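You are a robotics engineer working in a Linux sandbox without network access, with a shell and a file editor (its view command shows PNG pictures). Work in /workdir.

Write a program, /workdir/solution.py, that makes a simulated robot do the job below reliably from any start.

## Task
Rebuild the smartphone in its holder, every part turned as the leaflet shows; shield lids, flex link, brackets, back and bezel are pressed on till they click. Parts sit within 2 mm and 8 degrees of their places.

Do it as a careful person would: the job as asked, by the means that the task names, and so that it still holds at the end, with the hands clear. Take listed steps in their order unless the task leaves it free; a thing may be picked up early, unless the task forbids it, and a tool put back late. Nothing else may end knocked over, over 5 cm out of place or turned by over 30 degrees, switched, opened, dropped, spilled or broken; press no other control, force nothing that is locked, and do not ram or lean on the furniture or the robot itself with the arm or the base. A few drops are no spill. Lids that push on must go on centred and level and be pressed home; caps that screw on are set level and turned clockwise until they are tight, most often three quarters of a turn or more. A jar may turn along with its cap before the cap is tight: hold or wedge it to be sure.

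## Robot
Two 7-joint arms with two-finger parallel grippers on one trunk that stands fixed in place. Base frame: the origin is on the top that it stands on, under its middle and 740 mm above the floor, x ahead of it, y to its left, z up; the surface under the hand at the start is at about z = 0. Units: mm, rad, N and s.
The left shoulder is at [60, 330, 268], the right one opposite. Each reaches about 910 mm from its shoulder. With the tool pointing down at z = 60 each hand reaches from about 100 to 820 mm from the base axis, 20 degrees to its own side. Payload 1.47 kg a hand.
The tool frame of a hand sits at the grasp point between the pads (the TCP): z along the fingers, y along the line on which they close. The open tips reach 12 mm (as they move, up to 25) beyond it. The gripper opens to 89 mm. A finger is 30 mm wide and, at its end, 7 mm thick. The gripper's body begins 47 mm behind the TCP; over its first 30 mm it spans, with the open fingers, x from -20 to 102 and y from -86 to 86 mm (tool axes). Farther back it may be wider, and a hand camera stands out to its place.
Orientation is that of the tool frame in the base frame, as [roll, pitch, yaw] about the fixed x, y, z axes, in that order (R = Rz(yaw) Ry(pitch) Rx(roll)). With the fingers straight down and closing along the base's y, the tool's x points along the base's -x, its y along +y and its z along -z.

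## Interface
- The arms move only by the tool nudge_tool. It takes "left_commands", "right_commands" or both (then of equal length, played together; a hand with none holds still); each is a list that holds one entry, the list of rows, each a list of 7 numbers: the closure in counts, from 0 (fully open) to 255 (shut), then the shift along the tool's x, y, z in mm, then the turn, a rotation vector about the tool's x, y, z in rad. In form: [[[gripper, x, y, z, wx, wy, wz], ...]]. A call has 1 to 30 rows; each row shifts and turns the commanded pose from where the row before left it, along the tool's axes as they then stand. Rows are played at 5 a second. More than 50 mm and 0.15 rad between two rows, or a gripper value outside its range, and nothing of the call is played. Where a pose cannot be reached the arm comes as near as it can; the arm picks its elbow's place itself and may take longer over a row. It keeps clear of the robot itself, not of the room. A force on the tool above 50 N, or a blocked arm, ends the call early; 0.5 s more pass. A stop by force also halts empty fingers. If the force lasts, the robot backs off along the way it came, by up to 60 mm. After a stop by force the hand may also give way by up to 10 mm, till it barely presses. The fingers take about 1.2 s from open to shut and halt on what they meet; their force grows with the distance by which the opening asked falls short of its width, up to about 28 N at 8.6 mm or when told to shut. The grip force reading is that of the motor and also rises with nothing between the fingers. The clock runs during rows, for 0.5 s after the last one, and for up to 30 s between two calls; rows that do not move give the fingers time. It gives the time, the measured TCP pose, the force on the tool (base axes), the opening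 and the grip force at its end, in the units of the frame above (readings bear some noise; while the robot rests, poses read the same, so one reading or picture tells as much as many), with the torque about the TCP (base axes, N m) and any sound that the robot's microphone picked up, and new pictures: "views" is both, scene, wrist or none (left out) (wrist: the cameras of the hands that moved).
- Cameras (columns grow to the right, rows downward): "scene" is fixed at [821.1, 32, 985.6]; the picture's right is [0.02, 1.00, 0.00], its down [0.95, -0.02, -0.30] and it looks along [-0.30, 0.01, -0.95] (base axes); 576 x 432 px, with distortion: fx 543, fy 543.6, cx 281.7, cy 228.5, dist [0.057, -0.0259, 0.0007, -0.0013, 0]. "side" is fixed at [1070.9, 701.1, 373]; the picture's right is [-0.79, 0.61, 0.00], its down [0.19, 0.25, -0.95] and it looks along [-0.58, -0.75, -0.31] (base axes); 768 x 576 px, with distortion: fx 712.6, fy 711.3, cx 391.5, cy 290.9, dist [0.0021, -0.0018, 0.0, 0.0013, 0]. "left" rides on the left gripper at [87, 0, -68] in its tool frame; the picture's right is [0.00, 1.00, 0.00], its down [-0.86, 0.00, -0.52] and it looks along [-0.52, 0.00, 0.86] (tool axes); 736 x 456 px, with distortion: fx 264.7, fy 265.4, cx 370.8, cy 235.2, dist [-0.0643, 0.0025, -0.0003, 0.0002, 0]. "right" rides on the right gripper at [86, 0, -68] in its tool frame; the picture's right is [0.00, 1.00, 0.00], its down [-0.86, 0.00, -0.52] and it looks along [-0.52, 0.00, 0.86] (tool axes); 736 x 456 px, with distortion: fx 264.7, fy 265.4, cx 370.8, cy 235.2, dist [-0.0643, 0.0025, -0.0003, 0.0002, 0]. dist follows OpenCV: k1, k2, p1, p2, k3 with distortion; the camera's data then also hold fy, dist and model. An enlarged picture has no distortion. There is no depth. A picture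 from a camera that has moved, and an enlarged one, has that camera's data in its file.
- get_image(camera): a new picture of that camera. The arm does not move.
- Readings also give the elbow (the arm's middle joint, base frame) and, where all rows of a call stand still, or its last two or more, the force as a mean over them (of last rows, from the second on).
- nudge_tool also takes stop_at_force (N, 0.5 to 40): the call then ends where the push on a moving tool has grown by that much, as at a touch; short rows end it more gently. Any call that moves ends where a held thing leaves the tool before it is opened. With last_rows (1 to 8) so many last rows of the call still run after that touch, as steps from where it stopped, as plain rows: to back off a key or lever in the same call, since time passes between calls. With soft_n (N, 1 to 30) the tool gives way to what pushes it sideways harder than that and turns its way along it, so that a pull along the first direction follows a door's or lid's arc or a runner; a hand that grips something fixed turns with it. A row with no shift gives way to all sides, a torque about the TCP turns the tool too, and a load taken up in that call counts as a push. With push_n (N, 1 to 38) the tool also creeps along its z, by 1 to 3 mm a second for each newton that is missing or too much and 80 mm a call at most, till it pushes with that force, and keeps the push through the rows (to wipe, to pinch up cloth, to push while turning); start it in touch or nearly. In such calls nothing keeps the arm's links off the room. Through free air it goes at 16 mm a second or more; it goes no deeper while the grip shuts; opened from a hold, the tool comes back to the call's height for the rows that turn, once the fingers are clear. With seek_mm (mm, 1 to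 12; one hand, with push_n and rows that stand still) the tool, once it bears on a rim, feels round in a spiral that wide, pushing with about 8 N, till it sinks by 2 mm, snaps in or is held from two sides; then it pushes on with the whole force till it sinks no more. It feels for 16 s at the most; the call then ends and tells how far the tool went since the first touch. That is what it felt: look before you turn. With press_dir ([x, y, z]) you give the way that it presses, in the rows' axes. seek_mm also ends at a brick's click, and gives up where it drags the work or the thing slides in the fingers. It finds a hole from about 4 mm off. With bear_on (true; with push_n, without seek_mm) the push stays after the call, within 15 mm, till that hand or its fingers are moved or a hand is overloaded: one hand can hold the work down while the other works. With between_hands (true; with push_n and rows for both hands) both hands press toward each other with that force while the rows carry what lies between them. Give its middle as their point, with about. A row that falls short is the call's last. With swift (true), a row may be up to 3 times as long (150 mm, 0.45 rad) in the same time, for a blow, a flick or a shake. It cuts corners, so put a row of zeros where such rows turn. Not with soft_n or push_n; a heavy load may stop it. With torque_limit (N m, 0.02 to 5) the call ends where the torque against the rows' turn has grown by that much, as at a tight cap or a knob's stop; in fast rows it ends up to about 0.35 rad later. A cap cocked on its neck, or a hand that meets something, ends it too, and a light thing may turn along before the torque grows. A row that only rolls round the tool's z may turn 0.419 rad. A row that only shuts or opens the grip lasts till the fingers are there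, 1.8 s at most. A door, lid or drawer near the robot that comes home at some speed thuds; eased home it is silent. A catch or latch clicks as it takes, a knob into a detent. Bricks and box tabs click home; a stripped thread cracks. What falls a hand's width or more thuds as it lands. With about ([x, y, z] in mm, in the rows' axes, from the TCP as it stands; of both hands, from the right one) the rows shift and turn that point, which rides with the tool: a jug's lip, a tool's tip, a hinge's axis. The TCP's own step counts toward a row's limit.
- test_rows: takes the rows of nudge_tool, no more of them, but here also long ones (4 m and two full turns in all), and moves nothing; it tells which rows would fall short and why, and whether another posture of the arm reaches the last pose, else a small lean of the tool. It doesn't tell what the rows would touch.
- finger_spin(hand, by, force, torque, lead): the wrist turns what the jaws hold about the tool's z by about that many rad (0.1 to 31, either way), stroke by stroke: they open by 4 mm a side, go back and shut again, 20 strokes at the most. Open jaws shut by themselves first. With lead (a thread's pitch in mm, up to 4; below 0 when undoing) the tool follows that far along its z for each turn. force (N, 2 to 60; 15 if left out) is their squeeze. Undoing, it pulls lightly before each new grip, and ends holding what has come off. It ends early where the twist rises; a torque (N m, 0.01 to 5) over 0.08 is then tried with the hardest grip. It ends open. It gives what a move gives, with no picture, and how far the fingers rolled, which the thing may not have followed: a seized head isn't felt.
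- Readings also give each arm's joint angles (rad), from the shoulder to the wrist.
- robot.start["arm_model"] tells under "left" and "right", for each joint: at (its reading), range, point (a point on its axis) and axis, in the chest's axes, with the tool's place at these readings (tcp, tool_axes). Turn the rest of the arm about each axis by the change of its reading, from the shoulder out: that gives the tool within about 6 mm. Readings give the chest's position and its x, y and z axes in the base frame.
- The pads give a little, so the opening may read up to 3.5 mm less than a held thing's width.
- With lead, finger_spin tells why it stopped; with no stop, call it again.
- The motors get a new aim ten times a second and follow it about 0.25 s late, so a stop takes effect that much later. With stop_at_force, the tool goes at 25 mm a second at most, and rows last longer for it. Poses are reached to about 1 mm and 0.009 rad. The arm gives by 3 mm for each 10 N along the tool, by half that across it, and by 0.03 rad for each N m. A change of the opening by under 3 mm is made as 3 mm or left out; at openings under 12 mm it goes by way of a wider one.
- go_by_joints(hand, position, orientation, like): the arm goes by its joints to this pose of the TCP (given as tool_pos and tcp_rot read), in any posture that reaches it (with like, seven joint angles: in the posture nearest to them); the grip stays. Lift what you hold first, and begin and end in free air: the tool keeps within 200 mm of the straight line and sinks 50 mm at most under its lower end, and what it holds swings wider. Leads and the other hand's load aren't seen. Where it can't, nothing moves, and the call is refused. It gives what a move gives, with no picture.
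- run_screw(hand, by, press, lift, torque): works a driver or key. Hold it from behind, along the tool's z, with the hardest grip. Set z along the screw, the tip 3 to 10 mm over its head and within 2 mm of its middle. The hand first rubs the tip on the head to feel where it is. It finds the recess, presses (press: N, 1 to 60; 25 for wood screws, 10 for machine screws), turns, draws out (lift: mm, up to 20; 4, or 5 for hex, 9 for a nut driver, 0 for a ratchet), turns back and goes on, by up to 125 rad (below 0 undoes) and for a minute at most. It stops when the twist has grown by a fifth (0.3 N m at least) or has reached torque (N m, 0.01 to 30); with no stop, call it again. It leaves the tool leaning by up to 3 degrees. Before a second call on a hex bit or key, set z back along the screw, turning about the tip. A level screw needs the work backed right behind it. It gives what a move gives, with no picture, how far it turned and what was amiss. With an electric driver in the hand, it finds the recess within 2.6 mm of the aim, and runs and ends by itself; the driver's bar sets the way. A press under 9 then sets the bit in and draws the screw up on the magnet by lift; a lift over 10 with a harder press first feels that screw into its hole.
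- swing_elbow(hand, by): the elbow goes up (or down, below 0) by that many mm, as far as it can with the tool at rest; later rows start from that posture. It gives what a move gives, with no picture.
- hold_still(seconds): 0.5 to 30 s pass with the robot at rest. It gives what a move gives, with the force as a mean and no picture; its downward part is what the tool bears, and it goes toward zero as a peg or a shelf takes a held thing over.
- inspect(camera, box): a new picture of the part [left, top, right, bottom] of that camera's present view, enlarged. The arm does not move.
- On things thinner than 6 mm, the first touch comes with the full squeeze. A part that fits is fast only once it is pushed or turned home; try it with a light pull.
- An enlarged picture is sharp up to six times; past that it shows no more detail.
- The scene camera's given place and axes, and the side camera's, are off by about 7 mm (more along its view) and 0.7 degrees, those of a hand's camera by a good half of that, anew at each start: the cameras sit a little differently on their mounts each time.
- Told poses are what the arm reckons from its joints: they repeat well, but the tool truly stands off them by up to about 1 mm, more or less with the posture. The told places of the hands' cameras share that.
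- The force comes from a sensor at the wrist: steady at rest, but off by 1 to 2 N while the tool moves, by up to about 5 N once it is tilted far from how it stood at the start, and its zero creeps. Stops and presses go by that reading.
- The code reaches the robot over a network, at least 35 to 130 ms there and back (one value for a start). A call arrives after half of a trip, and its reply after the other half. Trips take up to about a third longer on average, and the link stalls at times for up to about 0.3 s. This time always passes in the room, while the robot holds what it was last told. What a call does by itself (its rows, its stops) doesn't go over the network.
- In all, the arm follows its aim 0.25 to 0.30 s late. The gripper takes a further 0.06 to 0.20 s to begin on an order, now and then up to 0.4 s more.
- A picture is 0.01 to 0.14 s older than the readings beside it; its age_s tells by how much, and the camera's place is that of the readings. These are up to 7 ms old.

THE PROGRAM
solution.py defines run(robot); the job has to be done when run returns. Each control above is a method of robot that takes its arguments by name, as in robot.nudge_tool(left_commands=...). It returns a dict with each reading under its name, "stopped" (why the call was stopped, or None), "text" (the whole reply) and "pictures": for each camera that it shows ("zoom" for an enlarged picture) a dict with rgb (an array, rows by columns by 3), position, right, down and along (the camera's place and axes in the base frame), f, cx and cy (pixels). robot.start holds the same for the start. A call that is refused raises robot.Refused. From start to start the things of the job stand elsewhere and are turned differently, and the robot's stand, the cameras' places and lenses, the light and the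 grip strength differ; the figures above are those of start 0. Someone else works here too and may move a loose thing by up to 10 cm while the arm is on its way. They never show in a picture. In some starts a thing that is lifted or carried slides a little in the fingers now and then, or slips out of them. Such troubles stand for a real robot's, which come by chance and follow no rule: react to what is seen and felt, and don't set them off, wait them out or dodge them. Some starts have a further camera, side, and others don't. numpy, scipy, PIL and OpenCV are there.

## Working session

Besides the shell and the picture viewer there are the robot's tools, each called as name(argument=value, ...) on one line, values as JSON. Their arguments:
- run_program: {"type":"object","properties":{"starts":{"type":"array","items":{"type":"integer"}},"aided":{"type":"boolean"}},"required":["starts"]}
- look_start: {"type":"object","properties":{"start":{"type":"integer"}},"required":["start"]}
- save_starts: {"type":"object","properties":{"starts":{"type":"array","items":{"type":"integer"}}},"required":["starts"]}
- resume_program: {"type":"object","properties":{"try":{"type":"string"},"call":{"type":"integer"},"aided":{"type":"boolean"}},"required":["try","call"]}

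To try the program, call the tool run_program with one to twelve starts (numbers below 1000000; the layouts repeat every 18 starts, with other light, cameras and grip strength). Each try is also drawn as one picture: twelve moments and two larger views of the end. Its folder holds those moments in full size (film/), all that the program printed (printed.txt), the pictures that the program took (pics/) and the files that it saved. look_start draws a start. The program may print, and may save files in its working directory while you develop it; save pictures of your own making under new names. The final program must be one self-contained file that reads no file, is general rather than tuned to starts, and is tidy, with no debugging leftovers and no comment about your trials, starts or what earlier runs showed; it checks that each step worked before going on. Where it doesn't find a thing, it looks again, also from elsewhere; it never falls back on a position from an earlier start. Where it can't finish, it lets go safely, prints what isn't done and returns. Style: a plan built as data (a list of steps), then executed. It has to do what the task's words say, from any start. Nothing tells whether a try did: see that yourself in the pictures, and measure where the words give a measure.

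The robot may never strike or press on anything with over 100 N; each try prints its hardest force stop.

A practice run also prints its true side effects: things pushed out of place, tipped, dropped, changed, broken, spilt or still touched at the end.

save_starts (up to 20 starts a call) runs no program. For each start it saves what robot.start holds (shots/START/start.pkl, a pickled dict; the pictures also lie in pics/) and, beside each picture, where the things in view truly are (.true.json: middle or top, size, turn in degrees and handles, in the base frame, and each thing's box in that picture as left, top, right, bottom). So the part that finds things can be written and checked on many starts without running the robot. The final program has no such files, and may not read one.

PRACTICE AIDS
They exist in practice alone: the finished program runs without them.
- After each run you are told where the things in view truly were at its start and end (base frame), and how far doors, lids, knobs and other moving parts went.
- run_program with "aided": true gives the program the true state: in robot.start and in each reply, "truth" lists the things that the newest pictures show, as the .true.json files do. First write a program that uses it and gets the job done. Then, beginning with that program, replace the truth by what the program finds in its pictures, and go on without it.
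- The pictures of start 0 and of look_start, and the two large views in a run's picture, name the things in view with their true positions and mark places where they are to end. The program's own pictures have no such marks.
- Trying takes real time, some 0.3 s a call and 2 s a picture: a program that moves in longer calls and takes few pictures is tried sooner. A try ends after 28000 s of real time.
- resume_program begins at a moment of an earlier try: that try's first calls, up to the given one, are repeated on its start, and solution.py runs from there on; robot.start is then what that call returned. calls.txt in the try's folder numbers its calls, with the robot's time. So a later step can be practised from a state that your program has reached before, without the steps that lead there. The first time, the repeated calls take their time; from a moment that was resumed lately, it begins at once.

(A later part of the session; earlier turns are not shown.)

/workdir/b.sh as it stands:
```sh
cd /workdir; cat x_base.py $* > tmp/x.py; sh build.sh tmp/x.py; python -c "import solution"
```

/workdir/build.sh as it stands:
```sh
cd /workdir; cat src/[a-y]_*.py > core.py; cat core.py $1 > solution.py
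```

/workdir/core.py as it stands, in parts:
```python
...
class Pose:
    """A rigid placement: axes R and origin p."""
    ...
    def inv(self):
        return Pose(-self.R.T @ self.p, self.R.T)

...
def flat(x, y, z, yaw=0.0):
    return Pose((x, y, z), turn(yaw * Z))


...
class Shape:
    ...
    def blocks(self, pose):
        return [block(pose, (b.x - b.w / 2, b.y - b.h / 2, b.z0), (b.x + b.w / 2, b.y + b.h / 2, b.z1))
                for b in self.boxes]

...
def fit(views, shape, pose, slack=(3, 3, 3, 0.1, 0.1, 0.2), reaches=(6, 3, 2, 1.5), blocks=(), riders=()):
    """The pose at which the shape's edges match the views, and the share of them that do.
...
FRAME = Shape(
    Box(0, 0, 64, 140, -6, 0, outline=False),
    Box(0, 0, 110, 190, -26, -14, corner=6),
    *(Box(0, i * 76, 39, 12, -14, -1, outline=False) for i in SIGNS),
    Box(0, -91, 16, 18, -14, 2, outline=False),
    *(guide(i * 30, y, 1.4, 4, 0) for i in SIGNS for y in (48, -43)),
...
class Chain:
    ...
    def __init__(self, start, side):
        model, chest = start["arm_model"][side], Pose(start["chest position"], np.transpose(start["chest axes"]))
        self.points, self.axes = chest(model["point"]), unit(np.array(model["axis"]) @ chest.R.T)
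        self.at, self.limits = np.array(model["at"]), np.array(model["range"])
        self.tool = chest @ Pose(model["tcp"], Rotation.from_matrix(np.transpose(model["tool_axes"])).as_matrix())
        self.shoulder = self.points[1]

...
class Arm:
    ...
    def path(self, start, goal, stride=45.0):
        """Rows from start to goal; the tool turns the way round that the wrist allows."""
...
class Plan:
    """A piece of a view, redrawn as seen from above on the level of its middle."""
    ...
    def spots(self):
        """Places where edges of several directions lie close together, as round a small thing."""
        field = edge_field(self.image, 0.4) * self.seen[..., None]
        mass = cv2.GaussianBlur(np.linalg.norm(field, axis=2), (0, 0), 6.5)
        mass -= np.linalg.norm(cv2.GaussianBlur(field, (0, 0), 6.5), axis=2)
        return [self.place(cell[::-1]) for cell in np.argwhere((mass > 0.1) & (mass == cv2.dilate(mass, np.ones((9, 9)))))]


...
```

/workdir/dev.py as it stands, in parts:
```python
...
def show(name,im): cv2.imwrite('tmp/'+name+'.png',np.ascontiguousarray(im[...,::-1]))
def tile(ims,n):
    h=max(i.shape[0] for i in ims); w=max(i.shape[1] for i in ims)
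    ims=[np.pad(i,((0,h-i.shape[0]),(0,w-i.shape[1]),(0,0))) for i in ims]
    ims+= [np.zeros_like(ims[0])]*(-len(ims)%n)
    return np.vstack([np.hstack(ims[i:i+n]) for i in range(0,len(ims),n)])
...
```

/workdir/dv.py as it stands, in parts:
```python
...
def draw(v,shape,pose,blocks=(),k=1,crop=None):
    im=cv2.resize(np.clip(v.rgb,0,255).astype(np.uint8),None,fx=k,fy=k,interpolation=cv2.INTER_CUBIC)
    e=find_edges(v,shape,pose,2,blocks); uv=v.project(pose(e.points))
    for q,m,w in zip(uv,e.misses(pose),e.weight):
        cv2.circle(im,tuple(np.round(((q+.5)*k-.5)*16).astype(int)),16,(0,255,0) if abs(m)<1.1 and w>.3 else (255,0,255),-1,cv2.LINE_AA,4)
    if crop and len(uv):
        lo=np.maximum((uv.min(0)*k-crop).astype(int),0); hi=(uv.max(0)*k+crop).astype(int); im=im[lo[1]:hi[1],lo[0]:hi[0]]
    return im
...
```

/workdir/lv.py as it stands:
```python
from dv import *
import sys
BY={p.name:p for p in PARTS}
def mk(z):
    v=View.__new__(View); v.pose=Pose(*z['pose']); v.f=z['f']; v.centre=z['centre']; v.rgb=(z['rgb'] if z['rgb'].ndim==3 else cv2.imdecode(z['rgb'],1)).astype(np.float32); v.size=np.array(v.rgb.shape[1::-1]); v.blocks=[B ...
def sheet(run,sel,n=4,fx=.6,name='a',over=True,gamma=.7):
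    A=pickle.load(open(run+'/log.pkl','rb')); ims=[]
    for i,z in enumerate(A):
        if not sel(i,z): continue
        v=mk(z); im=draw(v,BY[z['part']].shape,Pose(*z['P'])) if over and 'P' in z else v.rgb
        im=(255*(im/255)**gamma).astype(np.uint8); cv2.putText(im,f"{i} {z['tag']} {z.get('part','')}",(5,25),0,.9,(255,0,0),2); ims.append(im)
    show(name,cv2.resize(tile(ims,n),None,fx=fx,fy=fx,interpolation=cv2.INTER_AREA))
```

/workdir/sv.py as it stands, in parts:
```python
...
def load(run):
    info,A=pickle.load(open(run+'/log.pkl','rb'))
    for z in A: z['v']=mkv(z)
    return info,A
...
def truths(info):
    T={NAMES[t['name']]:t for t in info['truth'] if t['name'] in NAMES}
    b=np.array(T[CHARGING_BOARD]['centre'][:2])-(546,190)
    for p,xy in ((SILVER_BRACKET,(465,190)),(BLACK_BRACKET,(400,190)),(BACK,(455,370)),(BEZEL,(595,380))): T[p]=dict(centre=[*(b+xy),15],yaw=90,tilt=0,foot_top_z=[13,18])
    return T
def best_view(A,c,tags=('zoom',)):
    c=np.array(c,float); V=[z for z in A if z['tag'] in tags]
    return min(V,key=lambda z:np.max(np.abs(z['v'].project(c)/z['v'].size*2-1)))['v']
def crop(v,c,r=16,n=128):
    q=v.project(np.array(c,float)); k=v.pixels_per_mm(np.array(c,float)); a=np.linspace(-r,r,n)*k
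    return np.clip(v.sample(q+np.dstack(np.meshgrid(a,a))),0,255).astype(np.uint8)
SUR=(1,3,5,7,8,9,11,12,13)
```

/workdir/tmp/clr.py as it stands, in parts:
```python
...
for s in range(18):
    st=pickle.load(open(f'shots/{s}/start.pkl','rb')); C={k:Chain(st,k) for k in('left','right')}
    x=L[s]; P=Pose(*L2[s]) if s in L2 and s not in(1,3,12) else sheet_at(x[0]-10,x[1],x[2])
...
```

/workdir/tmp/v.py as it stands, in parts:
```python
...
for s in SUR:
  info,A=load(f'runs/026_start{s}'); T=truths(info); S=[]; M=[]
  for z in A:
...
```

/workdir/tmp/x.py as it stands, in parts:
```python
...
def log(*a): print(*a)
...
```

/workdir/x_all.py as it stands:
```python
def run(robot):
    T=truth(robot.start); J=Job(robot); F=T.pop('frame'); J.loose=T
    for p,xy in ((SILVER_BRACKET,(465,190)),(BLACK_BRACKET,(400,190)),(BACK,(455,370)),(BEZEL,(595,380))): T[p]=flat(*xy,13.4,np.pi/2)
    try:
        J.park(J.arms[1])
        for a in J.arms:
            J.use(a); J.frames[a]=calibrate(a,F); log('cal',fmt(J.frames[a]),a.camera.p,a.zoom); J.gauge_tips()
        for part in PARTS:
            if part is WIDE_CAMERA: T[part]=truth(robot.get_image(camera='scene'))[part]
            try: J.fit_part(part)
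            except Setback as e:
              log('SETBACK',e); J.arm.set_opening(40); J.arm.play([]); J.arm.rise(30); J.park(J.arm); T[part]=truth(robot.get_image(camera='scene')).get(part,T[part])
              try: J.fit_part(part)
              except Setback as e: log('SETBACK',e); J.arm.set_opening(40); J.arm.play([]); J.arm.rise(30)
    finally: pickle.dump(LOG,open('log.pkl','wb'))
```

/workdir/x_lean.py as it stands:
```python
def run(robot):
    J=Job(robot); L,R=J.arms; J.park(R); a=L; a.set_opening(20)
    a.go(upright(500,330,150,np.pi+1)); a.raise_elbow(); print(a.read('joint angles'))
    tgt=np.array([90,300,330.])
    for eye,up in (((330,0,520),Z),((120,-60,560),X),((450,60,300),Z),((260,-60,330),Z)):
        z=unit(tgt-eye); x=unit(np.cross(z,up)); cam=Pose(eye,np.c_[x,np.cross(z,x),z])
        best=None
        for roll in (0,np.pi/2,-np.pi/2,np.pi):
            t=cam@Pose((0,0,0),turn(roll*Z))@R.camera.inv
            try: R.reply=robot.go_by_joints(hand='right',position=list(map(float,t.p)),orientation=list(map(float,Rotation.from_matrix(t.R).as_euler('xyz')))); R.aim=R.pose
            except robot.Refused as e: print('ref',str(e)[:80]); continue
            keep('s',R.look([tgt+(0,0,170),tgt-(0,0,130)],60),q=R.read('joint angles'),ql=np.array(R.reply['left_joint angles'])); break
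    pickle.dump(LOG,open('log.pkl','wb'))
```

```bash
cd /workdir; tail -c +3000 runs/022_start0/printed.txt | grep -v "frame \[" | cut -c1-110 | head -330
```

```text
.23 -3.07  0.04] 0.82
    press -0.31 3.2 False 
 after [ 0.19  0.03 -0.22] [3.53 0.15 0.  ] 0.8
== main camera left w 14 tool [ 0.    0.   27.23] [  0. 180.   0.] lift 2.0
 rest [452.51 124.05   4.76] [   0.41    0.23 -126.62] 0.67
 touch [-0.08 -0.08] [-0.4  0.3  2.8]
 open [0.21 0.17 0.  ] 0.71 depth 3.57
 shut 14.1 16.7 [0.  0.2 0.4] [-0.1  0.  -0.1]
 held [-0.09  0.11 -0.01] [ 0.25 -0.33 -0.13] 0.45 14.1 16.3
 over: slip [ 0.16 -0.06  0.  ] 0.56
  steered 4 [0.04 0.11 3.97] [0.85 0.91 0.18]
     [0.14 0.2  2.87] 0.1 
     [-0.07  0.11  2.47] 1.6 
 after [ 0.47  0.2  -0.17] [ 1.17 -4.74 -1.43] 0.8
    press -0.24 4.6 False 
 after [ 0.27  0.25 -0.14] [ 4.99  0.34 -0.45] 0.78
== charging board left w 22 tool [ 0.    6.   25.72] [ 127.28 -127.28   -0.  ] lift 1.4
 rest [545.11 189.88  13.46] [ 0.26  0.24 89.98] 0.93
 touch [-8.7  0.3] [-0.8  0.6  3.1]
 open [ 0.66  0.11 -0.  ] 0.96 depth 2.05
 shut 20.0 0.2 [-0.6  0.5  2.7] [ 0.2 -0.4  1.7]
SETBACK the fingers lost it
== charging board left w 22 tool [ 0.    6.   25.72] [ 127.28 -127.28   -0.  ] lift 1.4
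 rest [545.58 189.99  14.05] [ 0.19  0.04 89.78] 0.93
 touch [-9.59 -0.59] [-0.7  0.2  3. ]
 open [-0.47 -0.    0.  ] 0.86 depth 2.45
 shut 22.1 18.4 [0.  0.2 0.4] [ 0.   0.  -0.1]
 held [ 0.02  0.15 -0.  ] [ 0.03 -0.05  0.31] 0.85 22.1 17.9
 over: slip [ 0.11 -0.08  0.  ] 0.88
  steered 4 [-0.07  0.46  3.53] [-0.33  0.52  0.2 ]
     [-0.07  0.46  3.53] 0.4 
     [-0.07  0.46  3.53] 1.9 
  steered 4 [0.71 0.38 3.58] [ 0.19 -0.58  0.43]
     [0.71 0.38 3.48] 1.3 
     [0.12 0.49 2.99] 1.8 
  steered 4 [-0.44  0.27  3.32] [0.99 0.53 0.03]
     [-0.43  0.27  3.32] 1.7 
  steered 1 [-0.1   0.15  3.66] [ 0.48 -0.63  0.32]
     [-0.14  0.1   3.65] 1.8 
 after [0.02 0.1  0.04] [ 0.57  0.41 -0.8 ] 1.0
    press 0.13 3.5 False 
 after [0.08 0.12 0.14] [ 0.7   0.62 -0.62] 1.0
== headphone jack left w 16 tool [ 1.5   0.   27.75] [  0. 180.   0.] lift 1.5
 rest [626.6  397.92   3.92] [  -1.08   -0.27 -155.27] 0.91
 touch [0.77 0.77] [-1.  -0.5  3.2]
 open [ 0.38  0.2  -0.  ] 0.73 depth 2.71
      TEXT stopped in row 1 (left hand): the held thing left the tool; the commanded pose is now the measured 
 shut 14.1 0.1 [-0.4  0.5  2.5] [0.5 0.8 2.6]
SETBACK the fingers lost it
== headphone jack left w 16 tool [ 1.5   0.   27.75] [  0. 180.   0.] lift 1.5
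 rest [628.32 395.51   3.98] [  -1.21   -0.43 -155.55] 0.89
 touch [0.82 0.82] [-0.5 -0.4  3. ]
 open [ 0.41  0.33 -0.  ] 0.66 depth 2.82
 shut 16.0 16.8 [-0.1 -0.1  0.6] [-0.1  0.  -0.1]
 held [-0.23  0.07  0.01] [-0.06  0.19  0.07] 0.86 16.0 16.4
 over: slip [ 0.03 -0.02  0.  ] 0.66
  steered 3 [-0.09  0.08  3.05] [-0.43  0.35 -0.19]
     [ 0.   -0.03  2.95] 0.2 
     [ 0.05 -0.13  1.94] 0.2 
     [-0.16 -0.26  1.04] 2.4 
 after [-0.17 -0.22 -0.07] [ 0.34 -0.76 -0.13] 1.0
    press -0.61 4.3 False 
 after [ 0.13 -0.03 -0.1 ] [ 0.36  1.17 -0.06] 1.0
== ringer left w 16 tool [-6.    0.   27.75] [  0. 180.   0.] lift 1.5
 rest [663.47  92.83   4.07] [  -0.59   -0.22 -156.73] 0.92
 touch [0.43 0.43] [-0.5  0.5  3. ]
 open [ 0.27  0.27 -0.  ] 0.76 depth 3.02
 shut 16.0 16.3 [0.1 0.  0.6] [ 0.   0.  -0.1]
 held [-0.09  0.09  0.  ] [0.12 0.22 0.25] 0.8 16.0 16.3
      TEXT the left upper arm leant on something, up to 24 N
 over: slip [ 0.11 -0.07  0.  ] 0.78
      TEXT hardest press of base, trunk or arm so far: 36 N
  steered 4 [0.24 0.32 2.94] [-0.25  0.1  -0.09]
     [0.02 0.05 2.54] 0.3 
     [0.22 0.37 1.54] 0.6 
     [-0.11 -0.44  1.64] 2.2 
  steered 4 [ 0.06 -0.34  3.2 ] [0.22 0.56 0.08]
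     [-0.14 -0.22  2.6 ] -0.2 
     [ 0.03 -0.84  2.6 ] 1.2 
     [-0.34 -0.31  2.1 ] 1.2 
     [-0.39 -0.34  2.11] 4.2 
  steered 4 [ 1.41 -0.86  4.04] [-0.36 -0.81  0.07]
     [ 1.68 -1.28  3.14] 0.0 
     [ 0.8  -0.92  2.64] 0.1 
     [ 0.86 -1.68  2.14] 1.0 
     [ 0.76 -1.68  2.14] 2.4 
  steered 4 [0.06 0.38 3.14] [-0.47 -0.76  0.19]
     [0.35 0.16 1.74] 0.0 
     [-0.08 -0.34  1.64] 1.0 
     [-0.08 -0.34  1.54] 2.3 
 after [-0.11 -0.26  0.03] [ 0.59 -0.72  0.66] 0.84
    press -0.55 4.4 False 
 after [ 0.07 -0.33 -0.05] [0.37 0.45 0.34] 0.89
== antenna left w 20 tool [ 0.    0.   26.75] [  0. 180.   0.] lift 0.4
 rest [422.57 -35.19   4.43] [  -1.1    -0.14 -161.87] 0.98
 touch [0.17 0.17] [-1.   0.1  2.9]
 open [ 0.06  0.14 -0.  ] 0.94 depth 3.03
 shut 20.0 18.3 [0.  0.1 0.5] [0. 0. 0.]
 held [-0.18  0.12 -0.  ] [-0.11 -0.09  0.06] 1.0 20.0 18.2
 over: slip [ 0.09 -0.04 -0.  ] 0.99
  steered 4 [0.18 0.12 3.03] [-0.7   0.06  0.09]
     [0.1  0.32 1.93] 0.2 
     [0.08 0.05 0.83] -0.1 
     [-0.03 -0.14  0.43] 1.4 
     [-0.03 -0.14  0.43] 2.7 
 after [-0.16 -0.25  0.15] [ 0.29 -2.05  0.23] 1.0
    press 0.18 4.6 False 
 after [-0.2   0.23  0.1 ] [ 0.15 -0.85 -0.15] 1.0
== vibration unit left w 13 tool [ 0.    0.   26.71] [  0. 180.   0.] lift 4.2
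 rest [598.25 278.03   3.67] [ -0.13  -0.08 146.17] 0.57
 touch [1. 1.] [-0.8  0.1  2.7]
 open [ 0.5  -0.33  0.  ] 0.87 depth 2.95
 shut 12.8 16.1 [0.  0.1 0.2] [ 0.   0.  -0.1]
 held [-0.3  0.1 -0. ] [-0.14 -0.14  0.13] 0.83 12.8 16.3
 over: slip [ 0.05 -0.03  0.  ] 0.95
  steered 4 [ 0.   -0.6   5.23] [0.02 0.66 0.08]
     [ 0.13 -0.61  4.33] 0.1 
     [ 0.03 -0.6   3.23] -0.1 
     [-0.1  -0.7   2.83] 1.8 
  steered 4 [-0.25  0.    5.12] [ 0.31 -0.89  0.08]
     [-0.14  0.09  4.12] -0.1 
     [-0.24  0.1   3.02] -0.1 
     [-0.35 -0.09  2.72] 1.6 
  steered 2 [-0.17  0.15  5.42] [-0.62 -0.32  0.08]
     [-0.08  0.04  4.12] 0.0 
     [-0.26  0.25  3.22] 0.3 
     [-0.44 -0.94  2.92] 1.5 
     [-0.4  -0.34  3.12] 2.5 
  steered 1 [-0.16 -0.16  5.44] [0.13 1.29 0.08]
     [-0.36 -0.04  4.34] 0.2 
     [-0.16 -0.06  3.24] 0.1 
     [-0.27 -0.25  2.94] 1.6 
 after [ 0.16  0.05 -0.02] [-0.45 -0.37  0.49] 0.84
    press -0.11 3.8 False 
 after [0.13 0.1  0.03] [-1.14 -0.31  0.27] 0.84
== fingerprint sensor right w 11 tool [ 0.    0.   26.65] [  0. 180.   0.] lift 0.4
 rest [ 583.69 -273.83    4.85] [  -0.33   -0.19 -152.36] 0.66
 touch [0.11 0.11] [-1.6  0.3  2. ]
 open [-0.39 -0.47  0.  ] 0.68 depth 2.7
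 shut 10.9 17.5 [-0.7  0.4 -0.7] [ 0.   0.  -0.1]
 held [-0.29  0.16 -0.01] [ 0.01 -0.96 -0.09] 0.7 10.9 17.7
 over: slip [ 0.13 -0.06  0.  ] 0.8
  steered 4 [-0.02  0.03  3.61] [-1.35 -0.21  0.09]
     [-0.13  0.04  2.61] 0.1 
     [-0.13  0.04  1.61] 0.3 
     [ 0.2  -0.28  0.51] 0.9 
     [ 0.2  -0.28  0.41] 2.6 
 after [ 0.11 -0.19 -0.03] [ 0.35 -0.97  0.11] 1.0
    press 0.47 4.5 False 
 after [0.06 0.45 0.16] [ 0.93 -0.27 -0.14] 0.91
== main board right w 54 tool [-0.   -4.5  22.71] [ 127.28 -127.28   -0.  ] lift 1.4
 rest [ 529.66 -120.03   14.22] [-0.07 -0.06 90.19] 0.82
 touch [-9.34 -0.34] [-1.3 -0.3  2.1]
 open [-0.38 -0.11  0.01] 0.86 depth 2.08
 shut 54.1 18.1 [-0.7  0.4 -0.4] [0. 0. 0.]
 held [ 0.02  0.19 -0.01] [-0.33 -0.19 -0.33] 0.95 54.1 18.2
 over: slip [ 0.12 -0.06 -0.01] 0.99
  steered 4 [0.13 0.18 3.1 ] [ 1.52  0.64 -0.18]
     [-0.09 -0.11  2.4 ] 0.1 
     [-0.04 -0.11  2.4 ] 2.6 
 after [ 0.08 -0.27  0.34] [-0.04  0.07 -0.12] 0.99
    press -0.59 4.1 False 
 after [ 0.21 -0.29  0.37] [ 0.04  0.05 -0.29] 0.99
== battery right w 42 tool [ 0.    0.   25.42] [ 127.28 -127.28   -0.  ] lift 3.2
 rest [ 564.51 -219.96   13.55] [ 0.17  0.23 90.17] 0.94
 touch [-8.59  0.41] [-1.7  0.1  1.8]
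 open [ 0.11 -0.08 -0.  ] 0.93 depth 3.28
 shut 41.9 17.8 [-0.4  0.4 -0.7] [0. 0. 0.]
 held [-0.03  0.12 -0.  ] [-0.17 -0.11 -0.1 ] 0.92 41.9 18.3
 over: slip [ 0.32 -0.17 -0.  ] 0.87
  steered 4 [-0.09  0.03  3.98] [-0.    0.15 -0.2 ]
     [-0.06 -0.27  3.78] 1.9 
  steered 0 [-0.09  0.03  4.38] [-0.    0.15 -0.2 ]
     [-0.01 -0.28  3.58] 0.1 
     [ 0.12 -0.63  3.78] 2.2 
  steered 0 [-0.1  -0.07  4.28] [-0.    0.15 -0.2 ]
     [-0.09  0.03  4.28] 0.0 
     [-0.06 -0.32  3.68] 1.1 
     [ 0.05 -0.53  3.48] 4.1 
  steered 2 [ 0.05 -0.08  4.18] [-0.    0.03 -0.31]
     [ 0.05 -0.18  3.68] 1.6 
 after [-0.33  0.22  0.2 ] [-1.54  0.12 -0.23] 0.95
    press 0.61 5.3 False 
 after [-0.28 -0.02  0.05] [-0.63 -0.05 -0.09] 1.0
== small shield lid right w 15 tool [-0.   -1.5  25.14] [ 127.28 -127.28   -0.  ] lift 1.9
 rest [ 609.74 -140.01   14.3 ] [ 0.08  0.   90.19] 0.75
 touch [-9.34 -0.34] [-0.9  0.7  1.6]
 open [ 0.07 -0.29 -0.  ] 0.99 depth 2.89
 shut 14.7 17.7 [-0.4  1.  -0.8] [ 0.   0.  -0.1]
 held [-0.21  0.13 -0.01] [ 0.7  -0.57 -0.27] 1.0 14.7 18.2
 over: slip [ 0.02 -0.06 -0.  ] 0.97
  steered 3 [ 0.1  -0.02  3.75] [0.28 0.16 0.26]
     [-0.15  0.09  2.65] 0.0 
     [-0.15 -0.02  1.55] 0.2 
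     [-0.02 -0.22  1.25] 1.6 
 after [-0.26  0.97  0.52] [1.7  0.09 0.02] 0.92
    press 1.39 4.4 False 
    press 0.99 12.2 False 
      TEXT heard: snap
    press 0.09 17.9 False 
    press -0.01 22.8 False 
    press -0.11 32.2 False 
    press -0.21 39.0 False 
 after [-0.63  0.09  0.13] [-0.25  0.57  0.12] 0.96
== large shield lid right w 20 tool [-0.   -3.   25.15] [ 127.28 -127.28   -0.  ] lift 1.9
 rest [609.86 -79.86  14.08] [ 0.33  0.15 90.08] 0.75
 touch [-9.02 -0.02] [-1.3  0.6  1.8]
 open [ 0.11 -0.25  0.  ] 0.98 depth 2.6
 shut 20.0 17.3 [-0.4  1.  -0.6] [ 0.   0.  -0.1]
 held [-0.09  0.12 -0.01] [ 0.58 -0.1  -0.65] 1.0 20.0 17.5
 over: slip [-0.01 -0.01 -0.  ] 0.99
  steered 4 [0.15 0.15 3.58] [-0.83  0.41  0.12]
     [0.04 0.06 2.48] -0.1 
     [0.14 0.05 1.58] 0.3 
     [ 0.13 -0.05  1.38] 2.1 
 after [0.03 0.7  0.66] [ 1.33  0.1  -0.17] 1.0
    press 1.55 4.0 False 
    press 1.25 10.4 False 
    press -0.05 16.2 False 
    press -0.15 22.0 False 
    press -0.25 29.1 False 
    press -0.35 37.9 False 
 after [-0.73  0.17  0.15] [-0.06  1.36 -0.29] 0.95
== flex link left w 11 tool [  0.   -30.75  25.15] [ 127.28 -127.28   -0.  ] lift 1.8
 rest [480.75 260.13  13.07] [-0.02 -0.03 89.95] 0.82
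 touch [-8.59  0.41] [-1.4  0.4  3.1]
 open [0.45 0.08 0.  ] 0.89 depth 2.2
 shut 10.4 0.7 [-1.8 -1.5  2. ] [-0.4 -0.6  0.6]
SETBACK the fingers lost it
== flex link left w 11 tool [  0.   -30.75  25.15] [ 127.28 -127.28   -0.  ] lift 1.8
 rest [480.83 260.31  13.5 ] [ 0.   -0.03 90.31] 0.94
 touch [-8.72  0.28] [-1.5  0.1  3.1]
 open [ 0.26 -0.16  0.  ] 0.92 depth 3.0
 shut 11.2 17.6 [-0.3 -0.1  0.6] [ 0.  -0.1 -0.1]
 held [-0.55  0.45 -0.01] [-0.56 -0.26 -0.63] 0.87 11.2 18.0
 over: slip [-0.02  0.01 -0.  ] 0.9
  steered 4 [ 0.02 -0.16  3.2 ] [ 0.24  0.47 -0.15]
     [-0.16  0.15  2.4 ] 0.9 
     [-0.16  0.2   2.46] 2.2 
 after [-0.45  1.    0.7 ] [ 0.67 -0.41  0.55] 0.88
    press 0.77 4.1 False 
    press 0.57 9.3 False 
    press 0.37 14.7 False 
    press 0.17 20.8 False 
    press -0.23 27.9 False 
    press -0.33 37.2 False 
    press 0.01 -26.5 False 
    press 0.01 -22.8 False 
    press -0.19 -15.6 False 
    press -0.29 -9.9 False 
    press -0.29 -2.5 False 
    press -0.29 7.1 False 
 after [-0.14  0.15  0.16] [ 0.5   0.85 -0.75] 0.89
== black bracket left w 59.4 tool [ 0.    1.5  22.89] [ 127.28 -127.28   -0.  ] lift 0.0
 rest [401.11 189.54  12.91] [-0.42 -0.4  90.02] 0.78
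 touch [-8.17  0.83] [-1.2  0.1  3.6]
 open [ 0.44  0.42 -0.  ] 0.83 depth 3.22
 shut 59.5 18.5 [-0.6 -0.1  0.9] [0.1 0.  0.1]
 held [ 0.08 -0.11  0.  ] [-0.04  0.46 -0.09] 0.93 59.5 17.8
 over: slip [ 0.05 -0.02  0.  ] 0.75
  steered 4 [ 0.14 -0.3   2.85] [1.07 0.5  0.32]
     [ 0.04 -0.39  2.65] 1.4 
     [-0.17 -0.5   2.45] 2.9 
  steered 4 [-0.06  0.23  2.99] [-0.71 -0.55  0.14]
     [-0.2   0.33  2.09] 0.5 
     [-0.31  0.1   1.89] 2.4 
  steered 3 [-0.15  0.17  3.29] [-0.65 -0.83  0.08]
     [-0.46  0.08  2.19] 0.5 
     [-0.61  0.01  1.99] 2.4 
  steered 4 [0.04 0.29 3.47] [0.04 0.67 0.15]
     [0.03 0.19 2.57] 0.9 
     [-0.04 -0.03  2.47] 2.1 
 after [0.04 0.06 0.01] [ 1.16 -0.21  0.69] 0.59
    press 1.4 3.9 False 
    press 1.1 9.1 False 
    press -0.1 15.3 False 
    press -0.2 20.6 False 
    press -0.3 29.8 False 
    press -0.3 37.8 False 
 after [-0.13 -0.82  0.41] [-1.   -0.07  0.65] 0.73
== silver bracket left w 59.4 tool [ 0.    0.   22.89] [ 127.28 -127.28   -0.  ] lift 0.0
 rest [466.14 189.7   13.14] [ 0.17  0.32 90.01] 0.66
 touch [-8.03  0.97] [-1.9  0.1  2.7]
 open [ 0.65  0.11 -0.  ] 0.84 depth 2.97
 shut 59.5 18.1 [-0.8 -0.5  0.4] [0.  0.1 0. ]
 held [-0.13 -0.14 -0.  ] [ 0.06 -0.92  0.01] 0.95 59.5 18.4
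 over: slip [ 0.03 -0.01 -0.  ] 0.84
  steered 4 [0.09 0.02 2.88] [ 0.2  -0.51  0.35]
     [ 0.08 -0.08  2.28] 0.9 
     [0.16 0.31 2.18] 2.0 
  steered 4 [0.   0.07 3.08] [ 0.15  0.42 -0.17]
     [0.11 0.44 2.58] 0.9 
     [0.12 0.29 2.28] 2.5 
  steered 4 [-0.3   0.91  3.99] [ 0.08 -1.2  -0.32]
     [-0.14  0.15  3.2 ] 0.1 
     [-0.09  0.09  2.49] 0.9 
     [-0.08  0.19  2.29] 2.6 
 after [-0.42  1.27  0.29] [-0.3   0.5  -0.46] 0.72
    press 1.27 4.0 False 
    press 0.07 9.8 False 
    press -0.03 14.6 False 
    press -0.13 21.5 False 
    press -0.23 30.9 False 
    press -0.33 37.5 False 
 after [ 0.1  -0.06  0.37] [-2.06  0.02 -1.  ] 0.7
== back left w 64 tool [ 0.    0.   21.59] [ 127.28 -127.28   -0.  ] lift 0.0
 rest [456.26 370.04  13.47] [-0.05 -0.01 90.02] 1.0
 touch [-8.65  0.35] [-2.4 -0.9  3.6]
 open [ 0.11 -0.07 -0.01] 0.99 depth 4.88
 shut 64.0 18.5 [-0.9 -0.3  0.4] [0.  0.  0.1]
 held [-0.03  0.02  0.04] [0.11 0.13 0.01] 0.99 64.0 18.4
 over: slip [ 0.2  -0.13  0.02] 0.96
  steered 1 [-0.06 -0.23  3.71] [-0.07  0.59 -0.17]
     [ 0.04 -0.22  2.51] -0.1 
     [ 0.08 -0.24  1.81] 1.3 
     [-0.03 -0.43  1.71] 2.8 
  steered 3 [0.08 0.48 3.61] [-0.01  0.59 -0.17]
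     [-0.34  0.09  2.71] -0.1 
     [ 0.1  -0.04  2.21] 0.7 
     [ 0.08 -0.24  2.01] 2.5 
  steered 1 [-0.02 -0.02  3.51] [-0.01  1.05 -0.17]
     [-0.03 -0.22  2.51] 0.0 
     [-0.   -0.42  2.11] 1.7 
  steered 0 [-0.11  0.18  3.71] [-0.01  1.05 -0.17]
     [-0.12 -0.12  2.41] -0.2 
     [-0.09 -0.22  2.11] 1.6 
 after [0.2  0.21 1.03] [-0.24  0.31 -0.28] 0.99
    press 1.43 4.5 False 
    press 1.23 9.6 False 
    press 1.03 16.0 False 
```

```bash
cd /workdir; cat > tmp/v1.py <<'E'
import sys; sys.path.insert(0,'.')
from sv import *
ims=[]
for s in SUR:
    info,A=load(f'runs/026_start{s}'); T=truths(info)
    for p,t in T.items():
        if t['tilt']>5:
            im=crop(best_view(A,t['centre']),t['centre'],28,240); cv2.putText(im,f"{s} {p.name[:8]} {t['tilt']} z{t['centre'][2]}",(3,14),0,.5,(255,0,0),1); ims.append(im)
show('a',tile(ims,5))
import pickle
for s in range(18):
    st=pickle.load(open(f'shots/{s}/start.pkl','rb')); print(s,st['left_tool_pos'],st['left_tcp_rot'],st['right_tool_pos'],np.round(st['left_joint angles'],1),np.round(st['right_joint angles'],1),st['chest position'])
print(np.array(st['arm_model']['left']['range']))
E
python tmp/v1.py
```

```text
0 [404.0, 226.8, 276.1] [-3.142, 0.0, -3.142] [428.0, -175.9, 260.3] [ 0.6 -0.4 -0.3  2.3 -0.1  1.3 -2.7] [ 1.4 -0.4 -0.9  2.2 -0.4  1.2 -2.4] [-0.0, 0.0, 267.9]
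1 [384.2, 76.9, 313.8] [-3.141, 0.0, 3.141] [499.8, -366.5, 254.4] [ 0.8 -0.2 -0.1  2.  -0.   1.3 -2.4] [ 1.4 -0.5 -1.3  2.1 -0.5  1.3 -2.8] [0.0, 0.1, 268.1]
2 [354.2, 167.2, 351.5] [-3.142, 0.0, -3.141] [427.8, -177.3, 259.3] [ 0.9 -0.5 -0.3  2.1 -0.1  1.5 -2.5] [ 1.4 -0.4 -0.9  2.2 -0.4  1.2 -2.4] [-0.2, 0.0, 267.8]
3 [382.4, 86.4, 304.7] [-3.141, 0.0, -3.142] [549.7, -330.9, 305.6] [ 0.8 -0.3 -0.1  2.1 -0.   1.3 -2.5] [-1.2  1.1  1.9  1.7 -1.   1.8 -2.4] [-0.0, -0.2, 268.0]
4 [434.3, 160.0, 247.1] [3.141, 0.0, -3.141] [440.1, -142.2, 288.3] [ 0.7 -0.2 -0.2  2.2 -0.1  1.1 -2.7] [ 1.5 -0.3 -0.9  2.1 -0.2  1.3 -2.5] [0.1, -0.0, 268.2]
5 [410.6, 214.1, 254.3] [-3.142, 0.002, -3.141] [450.9, -103.7, 257.3] [ 1.4 -0.6 -0.9  2.3 -0.5  1.3 -2.4] [ 0.5 -0.1 -0.   2.   0.   1.2 -2.6] [0.1, 0.2, 268.0]
6 [363.7, 144.2, 312.5] [3.141, 0.0, 3.141] [412.0, -211.7, 258.9] [ 1.1 -0.5 -0.4  2.2 -0.2  1.4 -2.4] [ 1.4 -0.6 -0.9  2.3 -0.5  1.3 -2.4] [-0.0, 0.0, 268.2]
7 [390.0, 249.2, 342.7] [-3.141, 0.002, -3.142] [382.8, -82.4, 284.8] [ 1.4 -0.8 -0.8  2.1 -0.5  1.6 -2.3] [ 0.8 -0.2 -0.1  2.1 -0.   1.3 -2.5] [0.1, -0.1, 268.0]
8 [380.4, 93.3, 347.5] [3.14, 0.0, 3.141] [418.5, -197.7, 262.5] [ 0.8 -0.3 -0.2  2.  -0.   1.4 -2.5] [ 1.4 -0.5 -0.9  2.2 -0.4  1.3 -2.4] [0.0, 0.1, 268.1]
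9 [375.8, 111.1, 323.5] [3.142, 0.0, -3.14] [439.3, -262.3, 262.0] [ 1.1 -0.4 -0.4  2.1 -0.1  1.4 -2.4] [ 1.5 -0.7 -1.   2.2 -0.6  1.4 -2.4] [0.1, -0.0, 268.1]
10 [383.9, 75.2, 343.9] [3.141, 0.0, 3.139] [338.2, -198.6, 355.3] [ 0.7 -0.2 -0.   1.9 -0.   1.4 -2.5] [ 1.1 -0.7 -0.4  2.2 -0.3  1.6 -2.4] [-0.0, -0.0, 268.0]
11 [376.1, 269.9, 304.6] [3.139, 0.0, 3.14] [369.1, -130.8, 328.7] [ 1.2 -0.8 -0.7  2.3 -0.5  1.5 -2.4] [ 1.1 -0.4 -0.4  2.1 -0.2  1.4 -2.4] [-0.0, -0.0, 268.0]
12 [428.1, 175.8, 287.3] [-3.14, 0.0, -3.14] [366.0, -138.6, 339.9] [ 0.7 -0.3 -0.3  2.1 -0.1  1.3 -2.7] [ 1.1 -0.4 -0.4  2.1 -0.2  1.4 -2.4] [-0.0, -0.0, 268.1]
13 [390.3, 35.6, 319.6] [3.141, 0.0, -3.14] [418.2, -281.6, 331.8] [ 0.6 -0.1  0.2  1.9  0.   1.4 -2.4] [ 1.5 -0.8 -0.9  2.1 -0.6  1.7 -2.4] [-0.0, 0.1, 267.9]
14 [420.1, 193.9, 247.5] [-3.141, 0.0, -3.142] [443.4, -131.6, 270.3] [ 0.7 -0.3 -0.3  2.3 -0.1  1.2 -2.7] [ 0.8 -0.2 -0.3  2.1 -0.1  1.2 -2.6] [0.1, -0.1, 268.0]
15 [384.5, 257.1, 324.5] [-3.141, 0.0, 3.141] [448.4, -114.3, 260.5] [ 1.2 -0.7 -0.7  2.2 -0.4  1.5 -2.5] [ 0.6 -0.1 -0.   2.1 -0.   1.2 -2.6] [-0.0, 0.2, 267.9]
16 [425.8, 307.8, 259.3] [3.141, 0.0, -3.142] [369.4, -130.5, 304.2] [ 0.5 -0.4 -0.3  2.3 -0.1  1.2 -3. ] [ 1.  -0.4 -0.3  2.2 -0.1  1.3 -2.4] [-0.0, -0.0, 268.1]
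17 [335.3, 201.9, 354.0] [3.142, 0.0, -3.141] [452.7, -92.3, 251.0] [ 1.1 -0.7 -0.4  2.2 -0.3  1.6 -2.4] [ 0.4 -0.1  0.1  2.   0.   1.2 -2.6] [0.0, 0.2, 267.9]
[[-3.05  3.05]
 [-2.02  2.06]
 [-3.05  3.05]
 [-0.05  3.16]
 [-3.05  3.05]
 [-1.66  3.11]
 [-3.05  3.05]]
```

View /workdir/tmp/a.png

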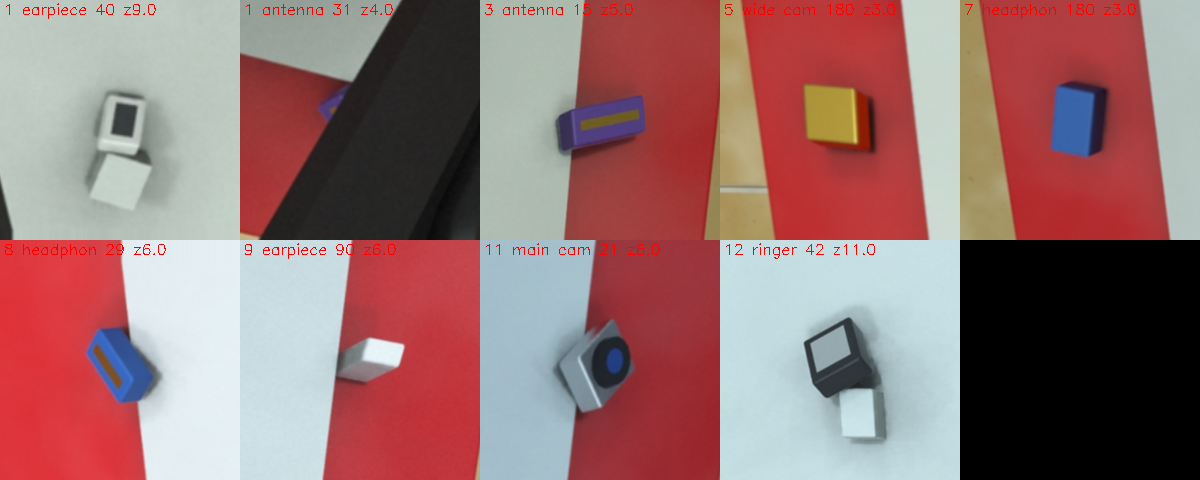

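```bash
cd /workdir; cat > tmp/v2.py <<'E'
import sys; sys.path.insert(0,'.')
from sv import *
ims=[]
for s in (3,12,8):
    info,A=load(f'runs/026_start{s}'); T=truths(info); c=info['cal']['left']; F=Pose(c[3],c[4]); n=0
    for z in A:
        if z['tag']!='over': continue
        v=z['v']; y=z['y']
        for sp in Plan(v,(500,y,9),(240,130),1).spots():
            if abs(sp[1]-y)>110 or np.all(np.abs(F.inv(sp)[:2])<(62,105)) or not 275<sp[0]<705: continue
            if any(np.all(np.abs(flat(*t['centre'],np.radians(t['yaw'])).inv(sp)[:2])<p.shape.size[:2]/2+7) for p,t in T.items()): continue
            im=crop(best_view(A,sp),sp,18,110); cv2.putText(im,f"{s} {sp[0]:.0f},{sp[1]:.0f}",(1,10),0,.36,(255,0,0),1); ims.append(im)
show('a',tile(ims,12))
E
python tmp/v2.py
```

```text
(no output)
```

View /workdir/tmp/a.png

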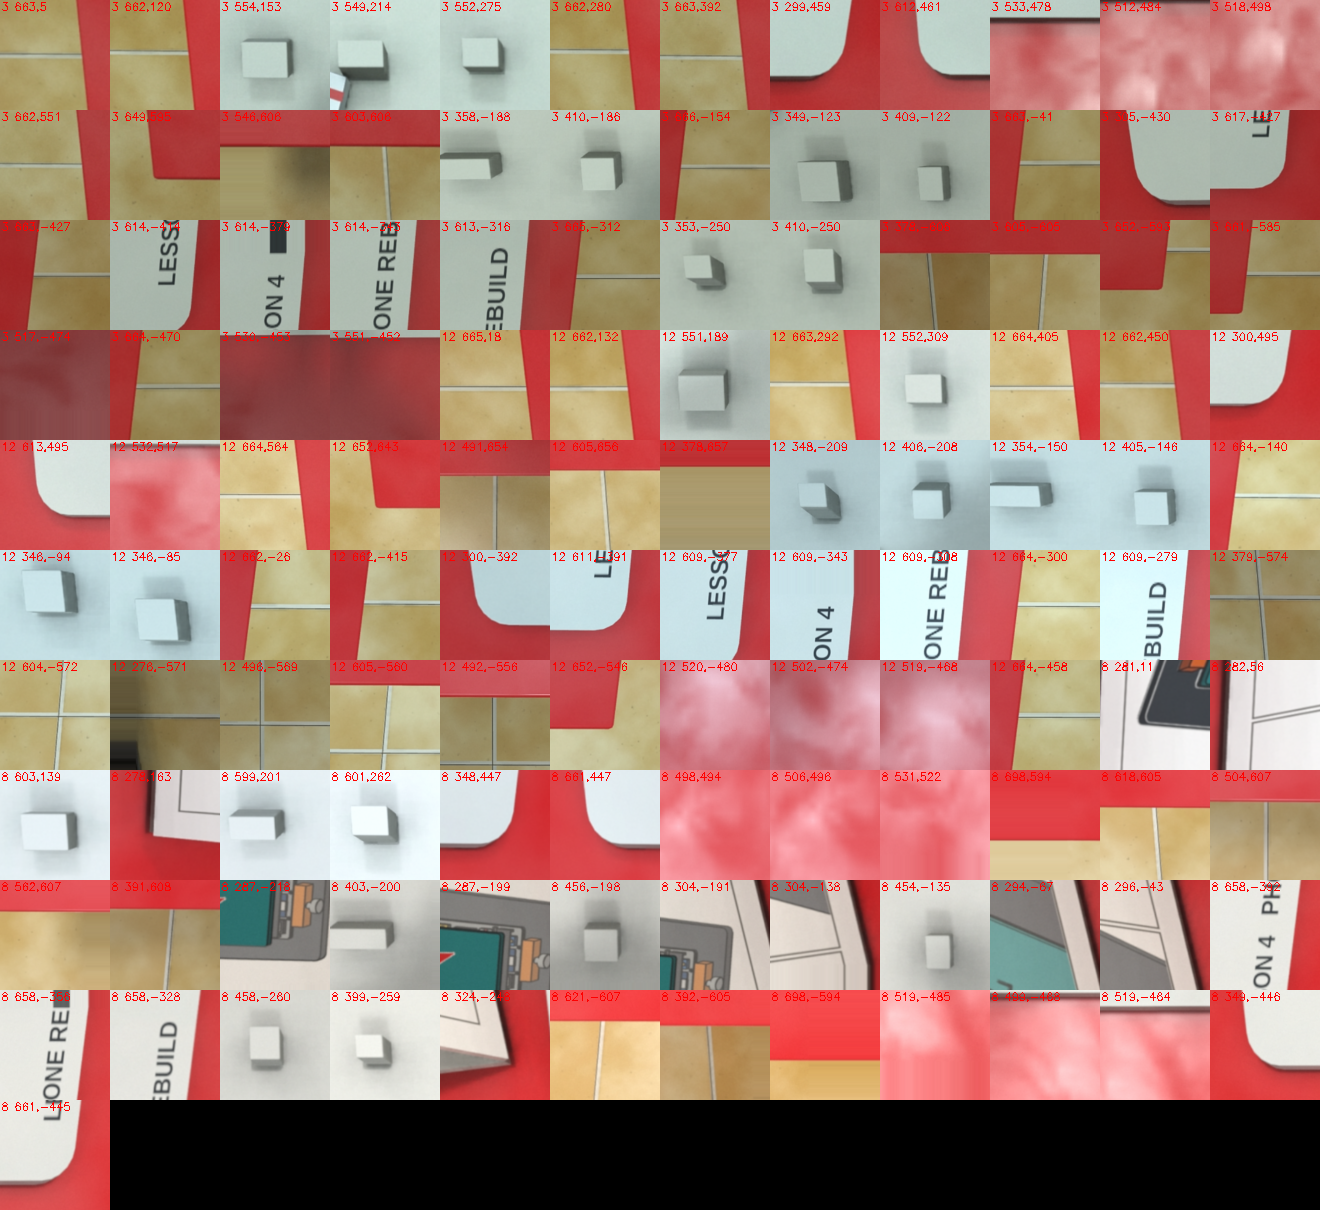

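```bash
cd /workdir; sh b.sh x_all.py; cat > tmp/v3.py <<'E'
import sys; sys.path.insert(0,'.')
from sv import *
A=pickle.load(open('runs/022_start0/log.pkl','rb'))
print([(i,z['tag'],z['part']) for i,z in enumerate(A)][-14:])
ims=[]
for i in (-9,-8,-3):
    z=A[i]; v=mk(z)
    if 'F' in z: ims.append(draw(v,FRAME,Pose(*z['F']),BY[z['part']].shape.blocks(Pose(*z['P']))))
info,B=load('runs/026_start8'); c=info['cal']['left']; F=Pose(c[3],c[4])
v=best_view(B,F.p,('over',)); P,sc=fit([v],FRAME,F); print(P.p-F.p,sc); ims.append(draw(v,FRAME,P,k=2,crop=20))
show('a',tile(ims,2))
E
python tmp/v3.py; tail -32 runs/022_start0/printed.txt | cut -c1-100
```

```text
[(84, 'held', 'silver bracket'), (85, 'over', 'silver bracket'), (86, 'after', 'silver bracket'), (87, 'after', 'silver bracket'), (88, 'open', 'back'), (89, 'held', 'back'), (90, 'over', 'back'), (91, 'after', 'back'), (92, 'after', 'back'), (93, 'open', 'bezel'), (94, 'held', 'bezel'), (95, 'over', 'bezel'), (96, 'after', 'bezel'), (97, 'after', 'bezel')]
[ 0.44 -0.19 -0.16] 0.9519537091255188
 after [0.2  0.21 1.03] [-0.24  0.31 -0.28] 0.99
    press 1.43 4.5 False 
    press 1.23 9.6 False 
    press 1.03 16.0 False 
    press -0.27 22.8 False 
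    press -0.37 29.7 False 
    press -0.47 38.3 False 
   frame [0. 0. 0.] 0.0
 after [-0.35 -0.3   0.06] [-0.39  1.05 -0.  ] 0.98
== bezel left w 17 tool [ 0.    0.   24.96] [  0. 180.   0.] lift 0.0
 rest [596.36 379.73  13.95] [ 0.03  0.34 89.93] 0.84
 touch [-8.74  0.26] [-0.9  1.8  2.6]
 open [ 0.01 -0.2  -0.  ] 0.95 depth 2.84
 shut 17.3 16.1 [-0.7 -0.1  0.4] [ 0.1  0.  -0.1]
 held [-0.01  0.04  0.  ] [0.5  0.04 0.19] 0.91 17.3 16.5
 over: slip [ 0.09 -0.04  0.  ] 0.88
   frame [ 0.6  -0.35  0.02] 0.98
  steered 2 [ 0.11 -0.13  2.22] [ 0.18 -0.76 -0.17]
     [-0.11 -0.31  2.12] 1.8 
  steered 0 [ 0.03 -0.12  2.72] [ 0.18 -0.82 -0.17]
     [-0.08  0.09  2.12] 0.6 
     [-0.19 -0.01  1.92] 2.5 
   frame [-0.23  0.4   0.02] 1.0
 after [ 0.55 -0.41  0.16] [-0.3  -0.83 -0.06] 0.96
    press 1.41 3.2 False 
    press 1.11 10.1 False 
    press 0.01 14.4 False 
    press -0.09 20.4 False 
    press -0.19 29.7 False 
    press -0.29 37.3 False 
   frame [-0.05  0.01  0.02] 0.62
 after [-0.33 -0.15 -0.01] [-0.08 -0.82 -0.49] 0.93
```

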